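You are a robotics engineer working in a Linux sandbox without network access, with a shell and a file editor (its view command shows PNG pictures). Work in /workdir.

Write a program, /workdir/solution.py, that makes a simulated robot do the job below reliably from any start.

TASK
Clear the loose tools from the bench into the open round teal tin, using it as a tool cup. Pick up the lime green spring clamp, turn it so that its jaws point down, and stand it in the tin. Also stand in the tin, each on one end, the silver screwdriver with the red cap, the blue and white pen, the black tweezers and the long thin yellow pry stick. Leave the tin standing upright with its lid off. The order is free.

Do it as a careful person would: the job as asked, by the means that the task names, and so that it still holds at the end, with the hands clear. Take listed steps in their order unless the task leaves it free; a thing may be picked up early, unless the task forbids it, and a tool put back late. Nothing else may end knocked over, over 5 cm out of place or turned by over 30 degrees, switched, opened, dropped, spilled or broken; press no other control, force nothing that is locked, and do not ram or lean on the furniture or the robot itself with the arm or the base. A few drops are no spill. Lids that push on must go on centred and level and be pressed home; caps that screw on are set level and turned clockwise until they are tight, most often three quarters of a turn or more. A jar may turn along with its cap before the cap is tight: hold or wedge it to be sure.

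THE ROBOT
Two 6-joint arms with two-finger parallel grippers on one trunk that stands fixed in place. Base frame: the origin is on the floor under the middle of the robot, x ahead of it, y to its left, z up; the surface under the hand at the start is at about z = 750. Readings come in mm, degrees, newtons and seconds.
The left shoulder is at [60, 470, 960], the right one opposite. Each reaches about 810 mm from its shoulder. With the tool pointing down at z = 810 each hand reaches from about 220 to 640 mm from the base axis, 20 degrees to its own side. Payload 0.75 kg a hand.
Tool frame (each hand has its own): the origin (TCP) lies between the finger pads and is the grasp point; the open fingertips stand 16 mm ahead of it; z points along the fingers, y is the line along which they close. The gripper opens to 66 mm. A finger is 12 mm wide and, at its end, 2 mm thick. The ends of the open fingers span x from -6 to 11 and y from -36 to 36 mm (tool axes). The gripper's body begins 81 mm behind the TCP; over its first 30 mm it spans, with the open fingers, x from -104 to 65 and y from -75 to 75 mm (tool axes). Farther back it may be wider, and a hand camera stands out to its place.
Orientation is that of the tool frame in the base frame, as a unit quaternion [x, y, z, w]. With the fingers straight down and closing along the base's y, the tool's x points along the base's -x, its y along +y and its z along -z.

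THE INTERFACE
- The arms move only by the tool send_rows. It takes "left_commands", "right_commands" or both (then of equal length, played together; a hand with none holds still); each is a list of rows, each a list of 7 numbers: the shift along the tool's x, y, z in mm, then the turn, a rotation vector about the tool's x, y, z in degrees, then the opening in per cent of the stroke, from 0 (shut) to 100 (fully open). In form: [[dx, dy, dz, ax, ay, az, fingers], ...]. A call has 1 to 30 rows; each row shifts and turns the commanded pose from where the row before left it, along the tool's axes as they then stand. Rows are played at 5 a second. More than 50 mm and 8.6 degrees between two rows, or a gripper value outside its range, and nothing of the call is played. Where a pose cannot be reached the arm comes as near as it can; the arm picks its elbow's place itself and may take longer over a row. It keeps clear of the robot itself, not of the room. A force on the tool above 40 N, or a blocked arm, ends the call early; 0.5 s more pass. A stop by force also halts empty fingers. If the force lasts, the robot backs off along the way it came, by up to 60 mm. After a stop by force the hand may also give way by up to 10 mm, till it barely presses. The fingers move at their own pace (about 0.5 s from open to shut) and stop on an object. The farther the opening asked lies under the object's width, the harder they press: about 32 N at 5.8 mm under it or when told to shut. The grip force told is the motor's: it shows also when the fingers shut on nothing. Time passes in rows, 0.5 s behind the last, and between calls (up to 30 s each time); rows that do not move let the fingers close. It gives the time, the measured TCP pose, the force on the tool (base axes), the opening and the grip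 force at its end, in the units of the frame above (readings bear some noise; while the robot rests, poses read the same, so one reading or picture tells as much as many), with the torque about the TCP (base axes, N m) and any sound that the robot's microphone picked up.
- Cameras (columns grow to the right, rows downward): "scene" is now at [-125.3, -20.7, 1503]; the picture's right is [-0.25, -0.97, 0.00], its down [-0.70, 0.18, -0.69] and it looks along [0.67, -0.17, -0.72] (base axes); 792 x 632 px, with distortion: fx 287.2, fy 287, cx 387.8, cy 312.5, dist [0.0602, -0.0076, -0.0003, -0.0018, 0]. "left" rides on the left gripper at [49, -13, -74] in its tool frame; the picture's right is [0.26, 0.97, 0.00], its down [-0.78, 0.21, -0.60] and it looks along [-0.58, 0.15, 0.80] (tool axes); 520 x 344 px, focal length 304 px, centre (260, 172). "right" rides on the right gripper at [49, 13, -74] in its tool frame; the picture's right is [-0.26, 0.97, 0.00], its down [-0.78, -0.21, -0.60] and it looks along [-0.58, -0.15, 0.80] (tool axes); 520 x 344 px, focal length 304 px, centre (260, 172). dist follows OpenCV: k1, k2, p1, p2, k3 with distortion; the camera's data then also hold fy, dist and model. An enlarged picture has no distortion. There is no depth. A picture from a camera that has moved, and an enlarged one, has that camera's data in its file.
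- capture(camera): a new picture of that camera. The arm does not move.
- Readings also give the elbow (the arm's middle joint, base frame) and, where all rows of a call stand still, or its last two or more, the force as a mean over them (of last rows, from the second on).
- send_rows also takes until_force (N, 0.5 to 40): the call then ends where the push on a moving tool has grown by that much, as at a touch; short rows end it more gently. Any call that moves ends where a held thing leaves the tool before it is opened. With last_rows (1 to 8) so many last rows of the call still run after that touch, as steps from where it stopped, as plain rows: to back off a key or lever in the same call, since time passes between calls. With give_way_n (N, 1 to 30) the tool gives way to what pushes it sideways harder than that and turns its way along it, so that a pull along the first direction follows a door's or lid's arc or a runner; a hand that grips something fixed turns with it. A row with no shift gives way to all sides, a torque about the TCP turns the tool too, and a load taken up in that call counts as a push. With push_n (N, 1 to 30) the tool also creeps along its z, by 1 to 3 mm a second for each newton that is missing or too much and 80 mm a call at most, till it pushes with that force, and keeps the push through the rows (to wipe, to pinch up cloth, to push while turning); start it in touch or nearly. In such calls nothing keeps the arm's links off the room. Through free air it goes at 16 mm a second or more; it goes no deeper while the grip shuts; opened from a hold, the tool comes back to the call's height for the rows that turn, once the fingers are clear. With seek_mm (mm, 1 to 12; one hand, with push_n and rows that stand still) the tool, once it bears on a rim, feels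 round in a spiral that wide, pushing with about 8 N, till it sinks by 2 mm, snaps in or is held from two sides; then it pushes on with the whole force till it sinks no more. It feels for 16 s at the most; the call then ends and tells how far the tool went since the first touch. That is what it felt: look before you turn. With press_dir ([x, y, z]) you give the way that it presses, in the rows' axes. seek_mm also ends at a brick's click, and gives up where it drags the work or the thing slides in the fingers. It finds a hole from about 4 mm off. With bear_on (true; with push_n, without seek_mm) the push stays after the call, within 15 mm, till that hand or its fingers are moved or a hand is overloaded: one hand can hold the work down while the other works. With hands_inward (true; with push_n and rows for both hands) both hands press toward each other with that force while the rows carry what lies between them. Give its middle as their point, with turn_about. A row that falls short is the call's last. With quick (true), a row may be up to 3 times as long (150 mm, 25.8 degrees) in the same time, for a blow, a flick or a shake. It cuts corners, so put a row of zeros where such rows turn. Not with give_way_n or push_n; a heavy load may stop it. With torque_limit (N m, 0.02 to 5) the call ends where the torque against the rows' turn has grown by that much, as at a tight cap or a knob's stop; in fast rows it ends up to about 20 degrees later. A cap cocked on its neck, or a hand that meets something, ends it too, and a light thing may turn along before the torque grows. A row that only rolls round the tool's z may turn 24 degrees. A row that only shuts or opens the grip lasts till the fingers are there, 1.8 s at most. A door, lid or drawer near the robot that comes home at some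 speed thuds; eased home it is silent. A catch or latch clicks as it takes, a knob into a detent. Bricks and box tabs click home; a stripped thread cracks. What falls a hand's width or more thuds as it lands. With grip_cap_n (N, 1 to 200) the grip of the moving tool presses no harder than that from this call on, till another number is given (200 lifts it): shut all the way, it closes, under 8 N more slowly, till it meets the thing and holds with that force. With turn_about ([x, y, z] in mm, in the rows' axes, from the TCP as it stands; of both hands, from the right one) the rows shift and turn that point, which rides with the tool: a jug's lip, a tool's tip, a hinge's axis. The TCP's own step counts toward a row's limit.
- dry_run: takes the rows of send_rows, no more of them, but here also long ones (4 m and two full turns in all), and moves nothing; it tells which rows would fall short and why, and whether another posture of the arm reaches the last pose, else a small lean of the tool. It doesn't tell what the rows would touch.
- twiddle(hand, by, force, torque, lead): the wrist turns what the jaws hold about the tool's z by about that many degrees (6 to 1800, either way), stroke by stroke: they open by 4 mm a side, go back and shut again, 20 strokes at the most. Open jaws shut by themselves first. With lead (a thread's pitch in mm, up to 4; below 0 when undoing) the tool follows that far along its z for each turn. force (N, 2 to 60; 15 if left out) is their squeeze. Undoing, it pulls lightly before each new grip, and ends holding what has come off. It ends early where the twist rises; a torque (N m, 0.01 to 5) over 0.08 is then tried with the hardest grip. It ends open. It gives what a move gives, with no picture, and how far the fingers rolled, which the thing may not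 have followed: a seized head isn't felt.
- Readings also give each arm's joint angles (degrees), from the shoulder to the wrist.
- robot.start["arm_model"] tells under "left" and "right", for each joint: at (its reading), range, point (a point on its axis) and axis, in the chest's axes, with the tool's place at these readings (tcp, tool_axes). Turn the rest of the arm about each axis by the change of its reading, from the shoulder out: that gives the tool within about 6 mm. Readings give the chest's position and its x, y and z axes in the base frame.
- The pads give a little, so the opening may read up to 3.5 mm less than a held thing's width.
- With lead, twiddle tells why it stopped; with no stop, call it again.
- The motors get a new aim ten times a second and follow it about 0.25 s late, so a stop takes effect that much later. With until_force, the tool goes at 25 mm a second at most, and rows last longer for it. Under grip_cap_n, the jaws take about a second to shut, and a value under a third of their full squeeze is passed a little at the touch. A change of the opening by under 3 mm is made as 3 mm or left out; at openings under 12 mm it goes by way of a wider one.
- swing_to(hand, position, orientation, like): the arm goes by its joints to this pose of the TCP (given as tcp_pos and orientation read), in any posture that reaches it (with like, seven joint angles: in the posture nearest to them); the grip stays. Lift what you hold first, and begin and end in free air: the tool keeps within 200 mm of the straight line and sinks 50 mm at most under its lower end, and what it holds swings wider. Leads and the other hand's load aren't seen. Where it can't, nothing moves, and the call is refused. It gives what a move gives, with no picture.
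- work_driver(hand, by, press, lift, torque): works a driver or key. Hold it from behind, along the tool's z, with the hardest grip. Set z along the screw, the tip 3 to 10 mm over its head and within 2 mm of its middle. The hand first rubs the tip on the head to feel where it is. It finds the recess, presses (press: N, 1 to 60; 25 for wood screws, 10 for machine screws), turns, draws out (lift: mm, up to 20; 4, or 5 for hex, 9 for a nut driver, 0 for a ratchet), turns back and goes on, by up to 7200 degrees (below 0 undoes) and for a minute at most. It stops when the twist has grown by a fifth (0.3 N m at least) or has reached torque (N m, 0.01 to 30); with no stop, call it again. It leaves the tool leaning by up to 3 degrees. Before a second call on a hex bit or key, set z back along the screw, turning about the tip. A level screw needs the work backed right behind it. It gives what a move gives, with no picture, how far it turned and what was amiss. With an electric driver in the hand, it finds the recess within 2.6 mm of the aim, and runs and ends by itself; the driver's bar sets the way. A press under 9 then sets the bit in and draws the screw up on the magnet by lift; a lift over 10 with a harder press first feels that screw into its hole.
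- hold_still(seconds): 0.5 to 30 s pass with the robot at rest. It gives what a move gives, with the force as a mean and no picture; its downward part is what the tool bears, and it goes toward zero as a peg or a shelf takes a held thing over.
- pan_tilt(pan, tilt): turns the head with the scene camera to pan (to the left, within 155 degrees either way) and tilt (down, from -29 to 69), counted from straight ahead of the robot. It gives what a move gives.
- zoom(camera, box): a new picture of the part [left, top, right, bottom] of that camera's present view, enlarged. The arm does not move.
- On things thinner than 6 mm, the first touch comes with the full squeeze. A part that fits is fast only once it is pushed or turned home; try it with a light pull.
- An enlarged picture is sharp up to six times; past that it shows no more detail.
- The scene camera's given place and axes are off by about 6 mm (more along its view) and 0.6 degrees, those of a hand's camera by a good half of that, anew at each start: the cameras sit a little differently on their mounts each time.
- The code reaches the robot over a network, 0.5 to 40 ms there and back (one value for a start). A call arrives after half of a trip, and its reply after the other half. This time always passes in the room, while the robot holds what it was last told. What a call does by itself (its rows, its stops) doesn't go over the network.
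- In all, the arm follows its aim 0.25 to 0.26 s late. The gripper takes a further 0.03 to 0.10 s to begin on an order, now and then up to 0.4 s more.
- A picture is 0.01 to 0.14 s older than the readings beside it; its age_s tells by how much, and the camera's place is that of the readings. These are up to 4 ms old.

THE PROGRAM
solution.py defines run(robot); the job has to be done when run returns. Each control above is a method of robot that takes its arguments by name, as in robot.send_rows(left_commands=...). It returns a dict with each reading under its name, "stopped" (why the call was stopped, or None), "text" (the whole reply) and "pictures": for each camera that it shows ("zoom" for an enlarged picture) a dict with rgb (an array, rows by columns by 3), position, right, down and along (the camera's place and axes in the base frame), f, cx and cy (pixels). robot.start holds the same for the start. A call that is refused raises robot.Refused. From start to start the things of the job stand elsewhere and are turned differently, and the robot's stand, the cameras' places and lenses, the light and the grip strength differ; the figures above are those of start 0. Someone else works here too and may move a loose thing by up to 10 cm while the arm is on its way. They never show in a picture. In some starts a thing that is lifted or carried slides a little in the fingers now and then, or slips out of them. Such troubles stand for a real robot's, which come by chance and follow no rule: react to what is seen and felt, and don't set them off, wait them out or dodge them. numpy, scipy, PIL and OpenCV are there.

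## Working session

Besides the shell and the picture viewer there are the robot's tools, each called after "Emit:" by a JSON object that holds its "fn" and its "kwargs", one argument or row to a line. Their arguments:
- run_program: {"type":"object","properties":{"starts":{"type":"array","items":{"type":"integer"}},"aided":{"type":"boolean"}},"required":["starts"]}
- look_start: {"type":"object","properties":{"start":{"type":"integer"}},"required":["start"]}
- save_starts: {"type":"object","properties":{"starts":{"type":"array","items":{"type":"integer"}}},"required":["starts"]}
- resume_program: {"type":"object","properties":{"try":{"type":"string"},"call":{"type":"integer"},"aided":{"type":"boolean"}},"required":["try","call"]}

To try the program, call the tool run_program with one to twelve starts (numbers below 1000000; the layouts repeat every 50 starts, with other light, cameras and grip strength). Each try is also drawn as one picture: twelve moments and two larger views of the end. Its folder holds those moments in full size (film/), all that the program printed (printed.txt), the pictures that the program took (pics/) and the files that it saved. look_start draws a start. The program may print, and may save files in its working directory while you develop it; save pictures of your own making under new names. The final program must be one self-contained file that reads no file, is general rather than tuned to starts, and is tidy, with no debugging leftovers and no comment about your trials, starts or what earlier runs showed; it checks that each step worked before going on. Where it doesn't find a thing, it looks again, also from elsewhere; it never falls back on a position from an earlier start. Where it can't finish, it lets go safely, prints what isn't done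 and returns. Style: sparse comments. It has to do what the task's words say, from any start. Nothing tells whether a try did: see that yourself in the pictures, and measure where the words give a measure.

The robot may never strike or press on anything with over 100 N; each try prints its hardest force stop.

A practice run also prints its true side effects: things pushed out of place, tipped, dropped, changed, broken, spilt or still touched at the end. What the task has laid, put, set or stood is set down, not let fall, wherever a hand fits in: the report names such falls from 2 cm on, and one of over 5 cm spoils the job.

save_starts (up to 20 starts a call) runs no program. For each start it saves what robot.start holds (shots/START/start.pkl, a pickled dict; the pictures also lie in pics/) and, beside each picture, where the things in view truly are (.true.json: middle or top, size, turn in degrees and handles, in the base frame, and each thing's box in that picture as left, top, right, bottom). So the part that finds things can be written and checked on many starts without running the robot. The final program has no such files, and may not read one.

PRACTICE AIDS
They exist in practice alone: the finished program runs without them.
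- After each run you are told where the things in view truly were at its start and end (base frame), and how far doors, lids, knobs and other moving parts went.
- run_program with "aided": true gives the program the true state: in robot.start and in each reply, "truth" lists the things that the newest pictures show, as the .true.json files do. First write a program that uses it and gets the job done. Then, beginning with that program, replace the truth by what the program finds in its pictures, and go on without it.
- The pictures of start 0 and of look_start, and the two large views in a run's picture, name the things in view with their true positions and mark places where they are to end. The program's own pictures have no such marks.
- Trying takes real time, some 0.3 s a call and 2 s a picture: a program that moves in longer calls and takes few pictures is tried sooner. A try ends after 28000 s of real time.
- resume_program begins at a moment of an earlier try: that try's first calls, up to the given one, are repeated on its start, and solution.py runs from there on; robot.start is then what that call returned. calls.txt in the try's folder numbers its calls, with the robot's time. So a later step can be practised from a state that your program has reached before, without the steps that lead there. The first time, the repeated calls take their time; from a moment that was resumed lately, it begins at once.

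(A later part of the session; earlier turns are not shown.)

```bash
cd /workdir && wc -l src/*.py && cat build.sh && cat src/kin.py src/plan.py
```

```text
    96 src/arm.py
   103 src/cam.py
    88 src/cam_old.py
    83 src/dbg.py
   340 src/job.py
   126 src/kin.py
   390 src/plan.py
   366 src/plan_old.py
   171 src/proto.py
   331 src/see.py
    41 src/t1.py
    51 src/t2.py
  2186 total
#!/bin/sh
cd /workdir; cat src/kin.py src/plan.py src/arm.py src/cam.py src/see.py src/job.py > solution.py
[ "$1" = final ] || cat src/dbg.py >> solution.py
python -m pyflakes solution.py 2>/dev/null; python -m py_compile solution.py
import cv2
import numpy as np
from scipy import ndimage
from scipy.optimize import least_squares
from scipy.spatial.transform import Rotation

# Lengths are in mm and angles in degrees, in the base frame unless noted.
BENCH = 750.0
UP = np.array([0.0, 0.0, 1.0])
TIN_RADIUS, TIN_BORE, TIN_FLOOR, TIN_RIM = 30.0, 28.0, BENCH + 3, BENCH + 62
LID_RADIUS, LID_TOP = 32.5, BENCH + 11

SIDE = {"left": -1.0, "right": 1.0}
SHOULDER = {"left": np.array([60.0, 470.0, 960.0]), "right": np.array([60.0, -470.0, 960.0])}
UPPER_ARM, FOREARM, HAND, CRANK = 305.94, 300.0, 200.0, 11.31
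JOINT_LOW = np.array([-60.0, -60.0, 24.0, -165.0, 14.0, -170.0])
JOINT_HIGH = np.array([110.0, 66.0, 160.0, 165.0, 120.0, 170.0])
FINGERTIP = np.array([2.5, 0.0, 16.0])
PARK = np.array([-4.0, -28.0, 128.0, 0.0, 70.0, 0.0])
RANDOM = np.random.default_rng(0)


# ---------------------------------------------------------------- geometry

def unit(v):
    v = np.asarray(v, float)
    return v / np.linalg.norm(v, axis=-1, keepdims=True)


def heading(deg):
    a = np.radians(deg)
    return np.stack([np.cos(a), np.sin(a), np.zeros_like(a)], -1)


def bearing(v):
    return np.degrees(np.arctan2(v[..., 1], v[..., 0]))


def wrap(deg):
    return (deg + 180) % 360 - 180


def turn(axis, deg):
    """Rotation matrices about a coordinate axis; deg may be an array."""
    a = np.radians(np.asarray(deg, float))
    i = "xyz".index(axis)
    j, k = (i + 1) % 3, (i + 2) % 3
    R = np.zeros(a.shape + (3, 3))
    R[..., i, i] = 1
    R[..., j, j] = R[..., k, k] = np.cos(a)
    R[..., k, j] = np.sin(a)
    R[..., j, k] = -np.sin(a)
    return R


def spin(rotvec_deg):
    return Rotation.from_rotvec(np.radians(rotvec_deg)).as_matrix()


def spin_of(R):
    return np.degrees(Rotation.from_matrix(R).as_rotvec())


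def aligning(a, b):
    """The shortest rotation that takes direction a to direction b."""
    a, b = unit(a), unit(b)
    axis = np.cross(a, b)
    sine = np.linalg.norm(axis)
    return spin(axis / max(sine, 1e-9) * np.degrees(np.arctan2(sine, a @ b)))


def arm_frames(hand, q):
    """Elbow, wrist, TCP and tool orientation at the joint angles q."""
    q, s = np.asarray(q, float), SIDE[hand]
    yaw = turn("z", s * q[..., 0])
    fore = yaw @ turn("y", q[..., 1] + q[..., 2])
    R = fore @ turn("z", s * q[..., 3]) @ turn("y", q[..., 4]) @ turn("z", s * q[..., 5])
    elbow = SHOULDER[hand] + UPPER_ARM * (yaw @ turn("y", q[..., 1] + CRANK))[..., 2]
    wrist = elbow + FOREARM * fore[..., 2]
    return elbow, wrist, wrist + HAND * R[..., 2], R


def fk(hand, q):
    return arm_frames(hand, q)[2:]


def ik(hand, p, R):
    """Elbow-up joint angles; a pose out of reach gives a stretched arm, which in_range rejects."""
    s = SIDE[hand]
    w = p - HAND * R[..., 2] - SHOULDER[hand]
    far = np.linalg.norm(w, axis=-1)
    d = np.clip(far, 50, UPPER_ARM + FOREARM - 1e-3)
    az = bearing(w)
    lift = np.degrees(np.arccos(w[..., 2] / far) - np.arccos((UPPER_ARM**2 + d * d - FOREARM**2) / (2 * UPPER_ARM * d)))
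    bend = np.degrees(np.arccos((d * d - UPPER_ARM**2 - FOREARM**2) / (2 * UPPER_ARM * FOREARM)))
    M = np.swapaxes(turn("z", az) @ turn("y", lift + bend), -1, -2) @ R
    roll = np.degrees(np.arctan2(M[..., 1, 2], M[..., 0, 2]))
    pitch = np.degrees(np.arccos(np.clip(M[..., 2, 2], -1, 1)))
    twist = np.degrees(np.arctan2(M[..., 2, 1], -M[..., 2, 0]))
    return np.stack([s * az, lift - CRANK, bend + CRANK, s * roll, pitch, s * twist], -1)


def in_range(q, margin=0.0):
    return np.all((q >= JOINT_LOW + margin) & (q <= JOINT_HIGH - margin), axis=-1)


def hand_boxes(opening):
    """Boxes round the fingers and round the gripper's body: rows of x from, x to, half width, z from, z to."""
    h = opening / 2
    fingers = [(-5, 9, h + 4, 10, 16), (-9, 11, h + 8, 2, 10), (-14, 13, h + 14, -12, 2),
               (-18, 16, h + 21, -25, -12), (-22, 20, h + 27, -40, -25), (-30, 31, h + 32, -81, -40)]
    body = [(-28, 28, 75, -111, -81), (30, 68, 10, -110, -88), (-108, -30, 22, -138, -96), (-32, 32, 36, -235, -111)]
    return np.array(fingers, float), np.array(body, float)


def box_points(boxes):
    return np.array([(x, y, z) for x0, x1, half, z0, z1 in boxes for x in (x0, x1) for z in (z0, z1)
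                     for y in np.linspace(-half, half, 2 + int(half / 22))])


def box_gap(boxes, points):
    """Distance of points, given in the tool frame, from the nearest box."""
    x, y, z = (points[..., i, None] for i in range(3))
    x0, x1, half, z0, z1 = boxes.T
    outside = np.stack([np.maximum(x0 - x, x - x1), np.abs(y) - half, np.maximum(z0 - z, z - z1)])
    return (np.linalg.norm(np.maximum(outside, 0), axis=0) + np.minimum(outside.max(0), 0)).min(-1)


# ---------------------------------------------------------------- planning

# The head of a tool is its jaws or its point. "grips" gives, for head down (1) and tail down (-1), how far
# above the lower end it is held. They go in by length and are held high, so that the hand stays above the rest.
TOOLS = {
    "clamp": dict(length=77, half_width=17, height=10, opening=52, grips={1: 66}, tilts=(17, 33)),
    "tweezers": dict(length=112, half_width=5, height=8, opening=30, grips={1: 92, -1: 86}, tilts=(12, 33)),
    "stick": dict(length=124, half_width=3, height=5, opening=26, grips={1: 107, -1: 104}, tilts=(12, 33)),
    "screwdriver": dict(length=128, half_width=5, height=9, opening=30, grips={1: 107}, tilts=(12, 33)),
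    "pen": dict(length=136, half_width=5, height=10, opening=32, grips={1: 116, -1: 114}, tilts=(12, 33)),
}
CLAMP_ARM = ((0, 31, 77), (2.5, 4.5, 15))
AZIMUTHS = (45, 52, 60, 68, 76)
CHART_CORNER, CHART_CELL, CHART_SIZE = np.array([190.0, -600.0, BENCH]), 6.0, (112, 216, 36)
EQUIPMENT_HEIGHT = 126


class Lying:
    """A tool flat on the bench: its middle and the direction from its tail to its head."""

    def __init__(self, name, middle, axis):
        self.name, self.spec = name, TOOLS[name]
        self.middle = np.array([middle[0], middle[1], BENCH + self.spec["height"] / 2])
        self.axis = unit([axis[0], axis[1], 0.0])

    def gap(self, points):
        """Distance of points from the tool's outline, seen from above."""
        d = (points - self.middle)[..., :2]
        along = np.clip(d @ self.axis[:2], -self.spec["length"] / 2, self.spec["length"] / 2)
        return np.linalg.norm(d - along[..., None] * self.axis[:2], axis=-1) - self.spec["half_width"]

    def points(self):
        return self.middle + np.linspace(-0.5, 0.5, 9)[:, None] * self.spec["length"] * self.axis


class Upright:
    """A tool on its end: its foot, the direction up along it and, for the clamp, the direction across it."""

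    def __init__(self, name, end, foot, rise, across=None):
        self.name, self.spec, self.end = name, TOOLS[name], end
        self.foot, self.rise, self.across = foot, unit(rise), across

    def points(self):
        along = np.arange(2, self.spec["length"] + 1, 4.0)[:, None]
        line = self.foot + along * self.rise
        if self.name != "clamp":
            return line
        spread = np.interp(along, *CLAMP_ARM) * self.across
        return np.concatenate([line - spread, line[:12], line + spread])


def pillar_gap(points, centre, radius, top):
    side = np.linalg.norm(points[..., :2] - centre[:2], axis=-1) - radius
    above = points[..., 2] - top
    return np.where((side > 0) & (above > 0), np.hypot(side, above), np.maximum(side, above))


def chart_value(chart, points):
    cells = np.clip(np.rint((points - CHART_CORNER) / CHART_CELL).astype(int), 0, np.array(CHART_SIZE) - 1)
    return chart[tuple(np.moveaxis(cells, -1, 0)[:chart.ndim])]


class Bench:
    """What is known of the work area. Room is a chart of the distance from the edge of the free top,
    and headroom one of the distance from the equipment."""

    def __init__(self):
        self.tin = self.lid = self.room = self.headroom = None
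        self.lying, self.standing = {}, {}

    def contents(self, above=-np.inf):
        """Points along the tools in the tin, and the tools' half thickness there."""
        rows = [np.append(p, min(t.spec["half_width"], 5)) for t in self.standing.values() for p in t.points() if p[2] > above]
        rows = np.array(rows).reshape(-1, 4)
        return rows[:, :3], rows[:, 3]

    def top(self):
        return self.contents()[0][:, 2].max(initial=TIN_RIM)

    def gap(self, points, crowded=False):
        """Distance of points from the robot's stand, the equipment and the tin.
        Crowded adds the room that the tools will take up when the tin is full."""
        x, z = points[..., 0], points[..., 2]
        gap = np.minimum(np.maximum(x - 200, z - 850), chart_value(self.headroom, points))
        gap = np.minimum(gap, pillar_gap(points, self.tin, TIN_RADIUS + 2, TIN_RIM))
        if crowded:
            fan = np.interp(z, (TIN_RIM, TIN_RIM + 45), (TIN_RADIUS, 56))
            gap = np.minimum(gap, pillar_gap(points, self.tin, fan, TIN_FLOOR + 125))
        return gap

    def flat_gap(self, points, but):
        """Distance, seen from above, from the lid and from the lying tools but one."""
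        gaps = [t.gap(points) for name, t in self.lying.items() if name != but]
        if self.lid is not None:
            gaps.append(np.linalg.norm(points[..., :2] - self.lid[:2], axis=-1) - LID_RADIUS)
        return np.min(gaps, axis=0) if gaps else np.full(points.shape[:-1], np.inf)


def placed(points, p, R):
    return p[..., None, :] + points @ np.swapaxes(R, -1, -2)


def contents_gap(bench, p, R, opening):
    points, radius = bench.contents(above=TIN_RIM)
    if not len(points):
        return np.full(p.shape[:-1], np.inf)
    return (box_gap(np.concatenate(hand_boxes(opening)), (points[::2] - p[..., None, :]) @ R) - radius[::2]).min(-1)


def hand_gap(bench, p, R, opening, crowded=False):
    fingers, body = (placed(box_points(boxes), p, R) for boxes in hand_boxes(opening))
    gap = np.minimum(bench.gap(fingers, crowded).min(-1), bench.gap(body, crowded).min(-1))
    gap = np.minimum(gap, contents_gap(bench, p, R, opening) - 6)
    return np.minimum(gap, body[..., 2].min(-1) - BENCH - 4)


class Grasp:
    """Tilt leans the fingers toward the end that will be the foot, roll leans them sideways,
    and skew is an angle to the tool that the closing fingers take up by turning it.
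    Foot and toward are the held tool's foot and its direction toward the foot, in the tool frame."""

    def __init__(self, hand, name, end, reach, tilt, roll=0, skew=0, opening=0, cost=0):
        self.hand, self.name, self.end, self.reach = hand, name, end, reach
        self.tilt, self.roll, self.skew, self.opening, self.cost = tilt, roll, skew, opening, cost
        self.toward, up = turn("y", -tilt) @ [1, 0, 0], turn("y", -tilt) @ [0, 0, -1]
        lift = TOOLS[name]["height"] / 2 - tip_height(tilt, 0, 0)
        self.foot = FINGERTIP + lift * up + reach * self.toward

    def pose(self, tool):
        return grasp_pose(tool, self.end, self.reach, self.tilt, self.roll, self.skew, self.opening)

    def load(self):
        return self.foot - np.linspace(0, 1, 7)[:, None] * TOOLS[self.name]["length"] * self.toward

    def hanging(self, p, R):
        return Upright(self.name, self.end, p + R @ self.foot, -R @ self.toward, R[:, 1])

    def upright(self, azimuth, lean):
        """Orientation that points the held tool down, its top leaning by the level vector lean."""
        level = aligning(self.toward, [1, 0, 0])
        return spin(np.cross(UP, lean)) @ turn("z", SIDE[self.hand] * azimuth) @ turn("y", 90) @ level


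def tip_height(tilt, roll, opening):
    """Height of the middle between the fingertips when the lowest corner touches the bench."""
    return 6 * np.abs(np.sin(np.radians(tilt))) + (opening / 2 + 2) * np.abs(np.sin(np.radians(roll)))


def grasp_pose(tool, end, reach, tilt, roll, skew, opening):
    end, reach = np.asarray(end, float)[..., None], np.asarray(reach, float)[..., None]
    toward = end * tool.axis
    spot = tool.middle + (tool.spec["length"] / 2 - reach) * toward
    spot[..., 2] = BENCH + tip_height(tilt, roll, opening)
    R = turn("z", bearing(toward) + skew) @ turn("x", 180 + np.asarray(roll)) @ turn("y", tilt)
    return spot - R @ FINGERTIP, R


def strain(q):
    """Cost of a posture near the ends of the arm's reach."""
    return np.maximum(0, 45 - q[..., 2]) * 0.15 + np.maximum(0, 28 - q[..., 4]) * 0.2


def best_grasps(bench, tool, hand, final, count, crowded=False, misses=0, spare=8):
    """Grasps in order of cost: final ones suit the tin, the others only serve to move the tool.
    After misses, awkward grasps cost more and the choice varies."""
    spec = tool.spec
    if final:
        holds, tilts = list(spec["grips"].items()), np.linspace(*spec["tilts"], 4)
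        rolls, skews = (-12, -6, 0, 6, 12), (-24, -12, 0, 12, 24)
    else:
        spots = (32,) if tool.name == "clamp" else spec["length"] * np.array([0.3, 0.5, 0.7])
        holds = [(end, s if end > 0 else spec["length"] - s) for end in (1, -1) for s in spots]
        tilts, rolls, skews = (-44, -36, -24, -12, 0, 12, 24, 33), (-18, -12, -6, 0, 6, 12, 18), (-42, -28, -14, 0, 14, 28, 42)
    grid = np.array([(e, r, t, a, s) for e, r in holds for t in tilts for a in rolls for s in skews], float)
    end, reach, tilt, roll, skew = grid.T
    base = spec["opening"] - (12 if tool.name == "clamp" and not final else 0)
    openings = np.minimum(base + 0.5 * np.abs(skew), 64)
    p, R = grasp_pose(tool, end, reach, tilt, roll, skew, openings)
    q, above = ik(hand, p, R), ik(hand, p + 50 * UP, R)
    ok = np.flatnonzero(in_range(q, 3) & in_range(above, 2))
    cost = (1 + misses) * (0.014 * roll**2 + 0.003 * skew**2) + misses * RANDOM.random(len(grid)) + strain(q)
    cost += 0.03 * np.abs(tilt - tilts[1]) + 0.4 * (end < 0) if final else 0.03 * np.abs(tilt) + 0.02 * np.abs(reach - spec["length"] / 2)
    found = []
    for i in ok[np.argsort(cost[ok])]:
        if len(found) >= count and cost[i] > found[count - 1].cost:
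            break
        gap = hand_gap(bench, p[i] + np.outer([0, 25, 50], UP), R[i], openings[i], crowded).min()
        tips = placed(box_points(hand_boxes(openings[i])[0]), p[i], R[i])
        room = bench.flat_gap(tips[tips[:, 2] < BENCH + 14], tool.name).min()
        if gap > spare and room > spare - 5:
            total = cost[i] + 0.2 * max(0, 24 - gap) + 0.3 * max(0, 12 - room)
            found.append(Grasp(hand, tool.name, *grid[i], openings[i], total))
            found.sort(key=lambda g: g.cost)
    return found[:count]


def azimuth_costs(bench, grasp):
    """For each side from which the hand may come at the tin, how hard that is for the arm."""
    spots = bench.tin + np.array([[-15, 0, 3], [12, 0, 3], [-10, 0, 150], [25, 0, 150]])
    costs = []
    for azimuth in AZIMUTHS:
        R = grasp.upright(azimuth, np.array([12.0, 0, 0]))
        q = ik(grasp.hand, spots - R @ grasp.foot, R)
        costs.append(strain(q).max() + 0.04 * abs(azimuth - 64) if in_range(q, 4).all() else np.inf)
    return np.array(costs)


def way_in(bench, grasp, blocked):
    """A way into the tin for the held tool: its foot's place on the floor, the hand's orientation and the way up.
    The clamp leans flat on the far wall; the others pass clear of it and lean away from the robot."""
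    floor = np.append(bench.tin[:2], TIN_FLOOR)
    costs = azimuth_costs(bench, grasp)
    azimuths = [AZIMUTHS[i] for i in np.argsort(costs)[:3] if costs[i] <= costs.min() + 1.5]
    if grasp.name == "clamp":
        away = heading(SIDE[grasp.hand] * azimuths[0])
        return floor + (3 - 2 * len(blocked)) * away, grasp.upright(azimuths[0], 12 * away), UP

    radius = min(TOOLS[grasp.name]["half_width"], 4)
    leans = np.array([size * heading(way) for size in (5, 10, 15, 20) for way in range(-75, 76, 15)])
    steps = np.arange(-20, 21, 2.5)
    feet = np.array([(x, y, 0) for x in steps for y in steps if np.hypot(x, y) < TIN_BORE - radius - 3])
    foot, lean = np.repeat(feet, len(leans), 0), np.tile(leans, (len(feet), 1))
    rise = spin(np.cross(UP, lean)) @ UP
    mouth = (foot + rise * (TIN_RIM - TIN_FLOOR) / rise[:, 2:])[:, :2]
    wall = TIN_BORE - radius - np.maximum(np.linalg.norm(foot, axis=1) - 2, np.linalg.norm(mouth, axis=1))
    cost = 1.2 * np.maximum(0, 7 - wall) + 5 * np.maximum(0, 4 - wall)
    cost += 0.06 * np.linalg.norm(foot - [-4, 0, 0], axis=1) + 0.012 * np.abs(bearing(lean)) + 0.1 * np.maximum(0, 10 - np.linalg.norm(lean, axis=1))
    points, thickness = bench.contents()
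    if len(points):
        apart = np.linalg.norm(np.cross(points - (floor + foot)[:, None], rise[:, None]), axis=-1) - thickness - radius
        cost += np.maximum(0, 7 - (apart + np.maximum(0, TIN_FLOOR + 10 - points[:, 2])).min(1))
    for spot in blocked:
        cost += 0.6 * np.maximum(0, 10 - np.linalg.norm(np.cross(spot - floor - foot, rise), axis=-1))

    best = np.argsort(cost)[:400]
    options = []
    for azimuth in azimuths:
        R = grasp.upright(azimuth, lean[best])
        p = floor + foot[best] - R @ grasp.foot
        gap = np.min([contents_gap(bench, p + lift * rise[best], R, 12) for lift in (3, 15, 30)], 0)
        q = ik(grasp.hand, p, R)
        total = cost[best] + 0.4 * np.maximum(0, 8 - gap) + 0.04 * abs(azimuth - 64)
        total += np.where(in_range(q) & in_range(ik(grasp.hand, p + 150 * rise[best], R)), strain(q), 100)
        i = total.argmin()
        options.append((total[i], floor + foot[best[i]], R[i], rise[best[i]]))
    return min(options, key=lambda option: option[0])[1:]


def best_final(bench, tool, **options):
    grasps = [grasp for hand in SIDE for grasp in best_grasps(bench, tool, hand, True, 3, **options)]
    for grasp in grasps:
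        grasp.cost += azimuth_costs(bench, grasp).min()
    return min((g for g in grasps if np.isfinite(g.cost)), key=lambda g: g.cost, default=None)


def hemmed_in(bench, tool):
    """Whether the tool would be hard to get at with the tin full."""
    if np.linalg.norm(tool.middle - bench.tin) > 220:
        return False
    grasps = [g for hand in SIDE for g in best_grasps(bench, tool, hand, False, 1, crowded=True)]
    return min((g.cost for g in grasps), default=np.inf) > 7


def best_relay(bench, tool, crowded=False, **options):
    """The cost, a grasp, and a free place to lay the tool from which it can be taken to the tin."""
    spec = tool.spec
    grid = np.stack(np.meshgrid(np.arange(280, 640, 20.0), np.arange(-320, 420, 25.0), np.arange(0, 360, 15.0)), -1).reshape(-1, 3)
    middles, axes = np.c_[grid[:, :2], np.full(len(grid), tool.middle[2])], heading(grid[:, 2])
    points = middles[:, None] + np.linspace(-0.5, 0.5, 7)[:, None] * spec["length"] * axes[:, None]
    room = np.minimum(bench.flat_gap(points, tool.name), pillar_gap(points, bench.tin, TIN_RADIUS + 15, TIN_RIM))
    room = np.minimum(room, chart_value(bench.room, points)).min(-1) - spec["half_width"]
    free = room > 14
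    spots = Lying(tool.name, tool.middle, tool.axis)
    spots.middle, spots.axis = middles[free], axes[free]
    layout = 0.08 * np.maximum(0, 40 - room[free]) + 0.003 * np.linalg.norm(spots.middle - tool.middle, axis=1)

    def cost_of(grasp, crowded):
        p, R = grasp_pose(spots, grasp.end, grasp.reach, grasp.tilt, 0, 0, spec["opening"])
        q = ik(grasp.hand, p, R)
        cost = np.where(in_range(q, 7) & in_range(ik(grasp.hand, p + 50 * UP, R), 5), strain(q - [0, 0, 8, 0, 0, 0]), np.inf)
        ok = np.isfinite(cost)
        gap = np.minimum(*(hand_gap(bench, p[ok] + lift * UP, R[ok], spec["opening"], crowded) for lift in (0, 45)))
        cost[ok] += np.where(gap > 16, 0.15 * np.maximum(0, 36 - gap), np.inf)
        return cost

    # Where the tin is out of reach from every place, a place nearer to it is a step forward.
    onward = 15 + 0.05 * np.linalg.norm(spots.middle - (bench.tin - [110, 0, 0]), axis=1)
    for hand in SIDE:
        for end, reach in spec["grips"].items():
            grasp = Grasp(hand, tool.name, end, reach, spec["tilts"][0] + 4)
            at_tin = azimuth_costs(bench, grasp).min()
            if np.isfinite(at_tin):
                onward = np.minimum(onward, at_tin + 0.4 * (end < 0) + cost_of(grasp, crowded))
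    best = (np.inf, None, None)
    for grasp in [grasp for hand in SIDE for grasp in best_grasps(bench, tool, hand, False, 6, **options)]:
        total = grasp.cost + layout + onward + cost_of(grasp, False)
        if len(total) and total.min() < best[0]:
            i = total.argmin()
            best = (total[i], grasp, Lying(tool.name, spots.middle[i], spots.axis[i]))
    return best


def arm_balls(hand, q):
    """Centres and radii of balls that cover the forearm and the hand."""
    elbow, wrist, p, R = arm_frames(hand, q)
    forearm = elbow[..., None, :] + np.linspace(0, 1, 7)[:, None] * (wrist - elbow)[..., None, :]
    parts = np.array([[0, 0, 0, 38], [0, 0, -45, 55], [0, 0, -96, 78], [-75, 0, -115, 42], [0, 0, -150, 50]], float)
    return np.concatenate([forearm, placed(parts[:, :3], p, R)], -2), np.concatenate([np.full(7, 45.0), parts[:, 3]])


def path_gap(bench, hand, path, opening, load, other):
    """How clear each posture is; other gives the balls of the other arm."""
    p, R = fk(hand, path)
    centres, radii = arm_balls(hand, path)
    tips = placed(box_points(hand_boxes(opening)[0][:1]), p, R)
    gap = np.minimum(hand_gap(bench, p, R, opening), bench.gap(centres[:, 2:7]).min(-1) - 35)
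    gap = np.minimum(gap, tips[..., 2].min(-1) - BENCH - 8)
    gap = np.minimum(gap, (np.linalg.norm(centres[:, :, None] - other[0], axis=-1) - radii[:, None] - other[1]).min((1, 2)))
    if load is not None:
        held = placed(load, p, R)
        gap = np.minimum(gap, np.minimum(bench.gap(held), held[..., 2] - BENCH - 12).min(-1))
        points, _ = bench.contents(above=TIN_RIM)
        if len(points):
            gap = np.minimum(gap, np.linalg.norm(held[:, :, None] - points, axis=-1).min((1, 2)) - 12)
    return gap


def joint_path(hand, stops):
    """Joint angles through the given stops, in steps that fit a row."""
    path = []
    for a, b in zip(stops, stops[1:]):
        p, R = fk(hand, a + np.linspace(0, 1, 41)[:, None] * (b - a))
        turns = np.linalg.norm(spin_of(np.swapaxes(R[:-1], 1, 2) @ R[1:]), axis=1)
        size = np.maximum(np.linalg.norm(np.diff(p, axis=0), axis=1) / 30, turns / 6.5).max()
        n = int(np.ceil(max(40 * size, np.abs(b - a).max() / 7, 1)))
        path += list(a + np.linspace(0, 1, n + 1)[1:, None] * (b - a))


def raised(hand, q, rise):
    """The posture q with the hand higher, and drawn in as far as that needs."""
    p, R = fk(hand, q)
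    inward = unit((SHOULDER[hand] - p) * [1, 1, 0])
    for back in (0, 20, 50, 90):
        higher = ik(hand, p + rise * UP + back * inward, R)
        if in_range(higher) and np.abs(higher - q).max() < 80:
            return higher
    return q - [0, rise / 9, 0, 0, 0, 0]


def route(bench, hand, start, goal, opening, load, other):
    """The lowest way from start to goal that keeps clear; failing that, the clearest."""
    ends = path_gap(bench, hand, np.array([start, goal]), opening, load, other)
    enough = min(30, ends.min() - 2)
    best = (-np.inf, None)
    rises = (0, 40, 80, 130, 190)
    for first, last in sorted(((a, b) for a in rises for b in rises), key=lambda r: max(r) + 0.3 * min(r)):
        stops = [start] + [raised(hand, q, rise) for q, rise in ((start, first), (goal, last)) if rise] + [goal]
        path = joint_path(hand, stops)
        gap = path_gap(bench, hand, path, opening, load, other)
        # Away from its ends a way must be well clear, however tight the ends are.
        p = fk(hand, path)[0]
        away = np.minimum(np.linalg.norm(p - p[0], axis=1), np.linalg.norm(p - p[-1], axis=1))
        spare = (gap - np.minimum(30, enough + 0.2 * away)).min()
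        if spare >= 0:
            return path
        if spare > best[0]:
            best = (spare, path)
    return best[1]


def watch_posture(bench, hand, target):
    """A posture in which the free hand's camera sees the target from the side, between its open fingers."""
    offset = np.array([49.0, 13 * SIDE[hand], -74.0])
    sight = unit(FINGERTIP + [-6, 0, 0] - offset)
    best = (np.inf, None)
    for azimuth in (35, 45, 55, 65, 75, 85):
        for dip in (22, 30, 38):
            for distance in (260, 290, 330, 380):
                look = turn("z", SIDE[hand] * azimuth) @ turn("y", dip) @ [1, 0, 0]
                R = turn("z", SIDE[hand] * azimuth) @ turn("y", 90 + dip + 30)
                R = aligning(R @ sight, look) @ R
                p = target - distance * look - R @ offset
                q = ik(hand, p, R)
                cost = strain(q) + 0.05 * abs(azimuth - 80) + 0.02 * distance + 0.08 * abs(dip - 38)
                if cost < best[0] and in_range(q, 3) and hand_gap(bench, p, R, 66, True) > 25:
                    best = (cost, q)
    return best[1]
```

```bash
cd /workdir && cat src/arm.py src/cam.py src/dbg.py
```

```text
# ---------------------------------------------------------------- arms

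class Arm:
    """Moves one arm, leading each joint by as much as friction makes it lag."""

    def __init__(self, robot, hand):
        self.robot, self.hand = robot, hand
        self.read(robot.start)
        self.command = (self.p, self.R)
        self.sense = np.zeros(6)
        self.opening = 66.0

    def read(self, reply):
        self.p = np.array(reply[self.hand + "_tcp_pos"], float)
        self.R = Rotation.from_quat(reply[self.hand + "_orientation"]).as_matrix()
        self.q = ik(self.hand, self.p, self.R)
        self.force = np.array(reply[self.hand + "_force"], float)
        self.width = reply[self.hand + "_grip_width"]

    def lead(self, q, sense):
        reach = np.linalg.norm((arm_frames(self.hand, q)[1] - SHOULDER[self.hand])[:2])
        return sense * np.array([0.15, 0.72 if sense[1] > 0 else 0.1 + 0.0034 * reach, 0.35, 0.2, 0.3, 0.2])

    def send(self, poses, opening=None):
        """Plays commanded poses; returns whether they all ran."""
        if opening is not None:
            self.opening = opening
        rows, ends = [], []
        p0, R0 = self.command
        for p, R in poses:
            twist = spin_of(R0.T @ R)
            n = int(max(np.linalg.norm(p - p0) / 48, np.linalg.norm(twist) / 8.4)) + 1
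            for i in range(n):
                shift = (R0 @ spin(twist * i / n)).T @ (p - p0) / n
                rows.append([*map(float, shift), *map(float, twist / n), float(np.clip(self.opening / 0.66, 0, 100))])
                ends.append((p0 + (p - p0) * (i + 1) / n, R0 @ spin(twist * (i + 1) / n)))
            p0, R0 = p, R
        for i in range(0, len(rows), 30):
            reply = self.robot.send_rows(**{self.hand + "_commands": rows[i:i + 30]})
            self.read(reply)
            self.command = ends[min(i + 30, len(rows)) - 1]
            if reply["stopped"]:
                self.command, self.sense = (self.p, self.R), np.zeros(6)
                return False
        return True

    def follow(self, path, opening=None, fresh=False):
        trim = np.clip(ik(self.hand, *self.command) - self.q - self.lead(self.q, self.sense), -0.6, 0.6) * (not fresh)
        poses, turning_point = [], self.q
        for q in path:
            moved = np.abs(q - turning_point) > 0.07
            self.sense = np.where(moved, np.sign(q - turning_point), self.sense)
            turning_point = np.where(moved, q, turning_point)
            poses.append(fk(self.hand, q + self.lead(q, self.sense) + trim * np.exp(-np.abs(q - self.q) / 12)))
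        return self.send(poses, opening)

    def line(self, p, R=None, step=20.0, opening=None, fresh=False):
        R = self.R if R is None else R
        twist = spin_of(R @ self.R.T)
        n = int(max(np.linalg.norm(p - self.p) / step, np.linalg.norm(twist) / (0.25 * step))) + 1
        parts = np.linspace(0, 1, n + 1)[1:, None]
        path = ik(self.hand, self.p + parts * (p - self.p), spin(parts * twist) @ self.R)
        return self.follow(path, opening, fresh)

    def settle(self, p, R, within=1.5, tries=3):
        for _ in range(tries):
            if np.linalg.norm(p - self.p) > within:
                self.line(p, R, step=10)

    def grip(self, opening, rows):
        return self.send([self.command] * rows, opening)

    def feel(self, way, distance, step=2.0):
        """Goes on downward in short steps until something holds the hand back; returns whether it did."""
        start, lags, forces = self.p, [], []
        steered = np.zeros(3)
        while (self.p - start) @ way < distance and len(lags) < 8 + distance / step:
            lags.append(self.p[2] - self.command[0][2])
            forces.append(self.force[2])
            astray = (self.p - start) - way * (self.p - start)[2] / way[2]
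            steer = np.clip(steered - 0.3 * astray, -4, 4) - steered
            steered += steer
            if not self.send([(self.command[0] + step * way + steer, self.command[1])]):
                return True
            behind = self.p[2] - self.command[0][2] - np.median(lags[-5:])
            harder = self.force[2] - np.median(forces[-5:])
            if len(lags) > 1 and behind > 1.2 and behind + harder > 5:
                return True
        return False

    def ease(self, share=0.6):
        """Takes the weight off the fingertips without lifting them."""
        self.sense = np.sign(ik(self.hand, self.p + UP, self.R) - self.q)
        self.send([fk(self.hand, self.q + share * self.lead(self.q, self.sense))] * 2)


# ---------------------------------------------------------------- cameras

def ramp(x, low, high):
    return np.clip((x - low) / (high - low), 0, 1)


def colour_maps(logs):
    """How much each pixel is of each colour. Black and dull are log scales, of use only in differences."""
    r, g, b = logs.transpose(2, 0, 1)
    red, blue = r - g, b - g
    wood = ramp(red, -0.03, 0.04) * ramp(red, 0.5, 0.4) * ramp(red - blue, 0.2, 0.32) * ramp(red - blue, 1.25, 1.05)
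    lit = (wood > 0.9) & (g > 4.0)
    light = logs.max(-1) - (np.median(r[lit]) if lit.any() else 5.1)
    return {
        "lime": ramp(red, -0.02, -0.14) * ramp(blue - red, -0.1, -0.3),
        "yellow": ramp(blue + red, -0.4, -0.7) * ramp(red, -0.08, 0.0) * ramp(red, 0.42, 0.3),
        "blue": ramp(blue, 0.2, 0.45) * ramp(red, 0.1, 0.0),
        "red": ramp(red, 0.5, 0.8) * ramp(blue, -0.35, -0.15),
        "grey": ramp(np.abs(red - blue + 0.05), 0.4, 0.2) * ramp(np.abs(red), 0.25, 0.15) * ramp(light, -1.7, -1.2),
        "teal": ramp(red, -0.1, -0.25) * ramp(blue, -0.3, -0.15) * ramp(blue, 0.35, 0.2),
        "wood": wood * ramp(light, -1.3, -0.9),
        "black": -light / 0.7,
        "dull": -r,
    }


class View:
    """A picture and its camera."""

    def __init__(self, picture):
        self.position = np.array(picture["position"], float)
        axes = np.array([picture[k] for k in ("right", "down", "along")], float).T
        self.axes = Rotation.from_matrix(axes).as_matrix()
        self.f = np.array([picture["f"], picture.get("fy", picture["f"])], float)
        self.centre = np.array([picture["cx"], picture["cy"]], float)
        self.dist = picture.get("dist")
        self.size = np.array(picture["rgb"].shape[1::-1])
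        self.logs = np.log(cv2.GaussianBlur(picture["rgb"].astype(np.float32), (0, 0), 0.8) + 10)
        self.change = None
        maps = colour_maps(self.logs)
        self.layer = {name: i for i, name in enumerate(maps)}
        self.maps = np.concatenate(list(maps.values())).astype(np.float32)
        self.clear = np.ones(picture["rgb"].shape[:2], np.float32)

    def since(self, earlier):
        """Takes over the camera of an earlier picture from the same place, and notes what has changed."""
        self.position, self.axes, self.change = earlier.position, earlier.axes, self.logs - earlier.logs
        return self

    def project(self, points):
        d = (np.asarray(points, np.float32) - self.position.astype(np.float32)) @ self.axes.astype(np.float32)
        xy = d[..., :2] / np.maximum(d[..., 2:], 1)
        if self.dist is not None:
            r2 = (xy**2).sum(-1, keepdims=True)
            xy = xy * (1 + self.dist[0] * r2 + self.dist[1] * r2**2)
        return self.centre.astype(np.float32) + self.f.astype(np.float32) * xy

    def on_level(self, pixels, z):
        xy = (np.asarray(pixels, float) - self.centre) / self.f
        d = np.concatenate([xy, np.ones_like(xy[..., :1])], -1) @ self.axes.T
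        return self.position + d * (z - self.position[2]) / np.minimum(d[..., 2:], -1e-3)

    def pixels_of(self, colour):
        i, height = self.layer[colour], self.size[1]
        return self.maps[i * height:(i + 1) * height]

    def colour_at(self, uv, colours):
        """Colours names one map, or one for each place along the last axis of the pixels."""
        rows = np.array([self.layer[c] for c in np.atleast_1d(colours)], np.float32) * int(self.size[1])
        return lookup(self.maps, uv[..., 0] - 0.5, np.clip(uv[..., 1] - 0.5, 0, int(self.size[1]) - 1) + rows)

    def seen_at(self, uv):
        return lookup(self.clear, uv[..., 0] - 0.5, uv[..., 1] - 0.5, cv2.BORDER_CONSTANT)

    def hide(self, points, margin=0):
        """Leaves out the part of the picture that a body with these corners covers."""
        hull = cv2.convexHull(np.clip(self.project(points), -9999, 9999).astype(np.int32))
        cv2.fillConvexPoly(self.clear, hull, 0)
        cv2.polylines(self.clear, [hull], True, 0, 2 * int(margin) + 1)

    def hide_fingers(self, arm):
        h = arm.width / 2
        for side in (-1, 1):
            corners = [(x, side * y, z) for xs, ys, z in (((-4, 8), (h, h + 2), 16), ((-22, 22), (h + 6, h + 30), -45))
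                       for x in xs for y in ys]
            self.hide(arm.p + np.array(corners) @ arm.R.T, self.f[0] / 50)


def lookup(image, u, v, border=cv2.BORDER_REPLICATE):
    rows = (np.resize(a.astype(np.float32, copy=False), (a.size // 256 + 1, 256)) for a in (u, v))
    found = cv2.remap(image, *rows, cv2.INTER_LINEAR, borderMode=border)
    return found.reshape(-1, *image.shape[2:])[:u.size].reshape(u.shape + image.shape[2:])


def box_corners(centre, half):
    return centre + np.array([(x, y, z) for x in (-1, 1) for y in (-1, 1) for z in (-1, 1)]) * half


def pillar(centre, radius, top):
    ring = centre * [1, 1, 0] + radius * heading(np.arange(0, 360, 20.0))
    return np.concatenate([ring + BENCH * UP, ring + top * UP])


import pickle, time, os, traceback
LOG = open('log.txt', 'w'); META = []; TRUTH = []; STATE = dict(n=0, t=0)
NAMES = dict(screwdriver='red capped screwdriver', pen='blue pen', tweezers='black tweezers', stick='yellow pry stick', clamp='lime spring clamp')
def fmt(x):
    if isinstance(x, (float, np.floating)): return '%.2f' % x
    if isinstance(x, np.ndarray): return '[' + ' '.join('%.1f' % v for v in x.ravel()) + ']'
    return str(x)
def log(*a): LOG.write('%3d ' % STATE['n'] + ' '.join(fmt(x) for x in a) + '\n'); LOG.flush()
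class Spy:
    def __init__(self, robot): self.r = robot; self.start = robot.start; self.Refused = robot.Refused
    def __getattr__(self, name):
        def call(**k):
            reply = getattr(self.r, name)(**k); STATE['n'] += 1; STATE['t'] = reply.get('time_s', STATE['t'])
            if reply.get('stopped'): log('STOP', reply['stopped'])
            if name in ('zoom', 'capture'):
                TRUTH[:] = reply.get('truth', [])
                META.append(dict(n=STATE['n'], truth=list(TRUTH), keys=[x for x in reply if x not in ('pictures', 'truth', 'text')]))
            return reply
        return call
def spy(owner, name, before=None, after=None):
    f = owner[name] if isinstance(owner, dict) else getattr(owner, name)
    def g(*a, **k):
        if before: before(*a, **k)
        r = f(*a, **k)
        if after: after(r, *a, **k)
        return r
    if isinstance(owner, dict): owner[name] = g
    else: setattr(owner, name, g)
def keep(tag, **k):
    if META: META[-1].setdefault('fits', []).append(dict(tag=tag, **k))
def cams(views): return [(v.position, v.axes) for v in views]
def lean(t): return 'lean %.0f@%.0f' % (np.degrees(np.arccos(t.rise[2])), bearing(t.rise))
G = globals()
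def a_near(r, views, tool, off, askew, on_wood=False):
    if not on_wood:
        log('  near', r[1], (r[0].middle - tool.middle)[:2], float(wrap(bearing(r[0].axis) - bearing(tool.axis)))); keep('near', tool=vars(r[0]), prior=vars(tool))
spy(G, 'lying_near', after=a_near)
def a_any(r, view, name, allowed): STATE.setdefault('any', []).append('%s %.2f' % (name[:3], r[1]))
spy(G, 'lying_anywhere', after=a_any)
def a_tin(r, views, seeds): STATE.setdefault('any', []).append('tin %.2f' % r[1]); STATE['tin'] = r[1]
spy(G, 'tin_near', after=a_tin)
spy(G, 'find_lid', after=lambda r, v: STATE.setdefault('any', []).append('lid %.2f' % r[1]))
def a_survey(r, job):
    b = job.bench
    log('SURVEY t=%.0f' % STATE['t'], ', '.join(STATE.pop('any', [])), 'tin', b.tin, *[n[:3] + fmt(np.array([*t.middle[:2], bearing(t.axis)])) for n, t in b.lying.items()])
    keep('survey', tin=b.tin, lid=b.lid, lying={n: vars(t) for n, t in b.lying.items()})
    if not os.path.exists('bench.pkl') and b.room is not None:
        pickle.dump(dict(tin=b.tin, lid=b.lid, lying={n: (t.middle, t.axis) for n, t in b.lying.items()}, room=b.room.astype(np.float16), headroom=b.headroom.astype(np.float16)), open('bench.pkl', 'wb'))
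spy(Job, 'survey', before=lambda j: STATE.pop('any', 0), after=a_survey)
spy(Job, 'pick', before=lambda j, g, t: log('PICK', t.name, g.hand, np.array([g.end, g.reach, g.tilt, g.roll, g.skew, g.cost])), after=lambda r, j, g, t: log('  lifted', j.arms[g.hand].width, 'grip z', j.taken[1][2] - g.pose(t)[0][2]))
spy(Job, 'relay', before=lambda j, g, t, s: log('RELAY to', s.middle[:2], float(bearing(s.axis))))
spy(Job, 'lay', before=lambda j, g, p, R: log('  lay', p))
def a_feel(r, arm, way, distance, step=2.0): log('  felt', r, arm.p - STATE['p0'], 'force', arm.force)
spy(Arm, 'feel', before=lambda arm, *a, **k: STATE.update(p0=arm.p), after=a_feel)
def a_align(r, view, tin): log('  align', r, 'tin', STATE['tin'], tin[:2], spin_of(view.axes @ STATE['cam'][1].T), view.position - STATE['cam'][0]); keep('align', cam=cams([view]), tin=tin)
spy(G, 'align_on_tin', before=lambda v, t: STATE.update(cam=(v.position, v.axes)), after=a_align)
def a_standing(r, views, tool, tin, off):
    log('    in', tool.name, r[1], r[0].foot - tin - [0, 0, 3], lean(r[0])); keep('standing', tool=vars(r[0]), prior=vars(tool), cam=cams(views), tin=tin)
spy(G, 'standing_near', after=a_standing)
def a_held(r, views, tool, reach, tin, off, askew):
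    log('  held', r[1], r[0].foot - tool.foot, '%.1f deg' % np.degrees(np.arccos(np.clip(r[0].rise @ tool.rise, -1, 1))), 'tin', STATE['tin']); keep('held', tool=vars(r[0]), prior=vars(tool), cam=cams(views), tin=tin, reach=reach)
spy(G, 'held_near', after=a_held)
def a_way(r, bench, grasp, blocked):
    STATE['floor'] = r[0]; log('  way', (r[0] - bench.tin)[:2], 'lean %.0f@%.0f' % (np.degrees(np.arccos(r[2][2])), bearing(r[2])), 'az %.0f' % bearing(r[1][:, 2]))
spy(G, 'way_in', after=a_way)
def a_lower(r, job, grasp, earlier, spot, blocked):
    log('  DOWN' if r is not None else '  NOT IN', (r if r is not None else blocked[-1] if blocked else np.zeros(3)) - job.bench.tin - [0, 0, 3])
spy(Job, 'lower_in', after=a_lower)
def a_route(r, bench, hand, start, goal, opening, load, other):
    gap = path_gap(bench, hand, r, opening, load, other)
    if gap.min() < 8: log('  tight route', hand, gap[0], gap.min(), gap[-1])
spy(G, 'route', after=a_route)
_init = Setback.__init__
def _setback(self, *a): log('SETBACK', *a); _init(self, *a)
Setback.__init__ = _setback
_run = run
def run(robot):
    try: _run(Spy(robot))
    except Exception: log(traceback.format_exc()); print(traceback.format_exc()[-600:])
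    finally:
        log('END t=%.0f' % STATE['t']); pickle.dump(META, open('meta.pkl', 'wb'))
```

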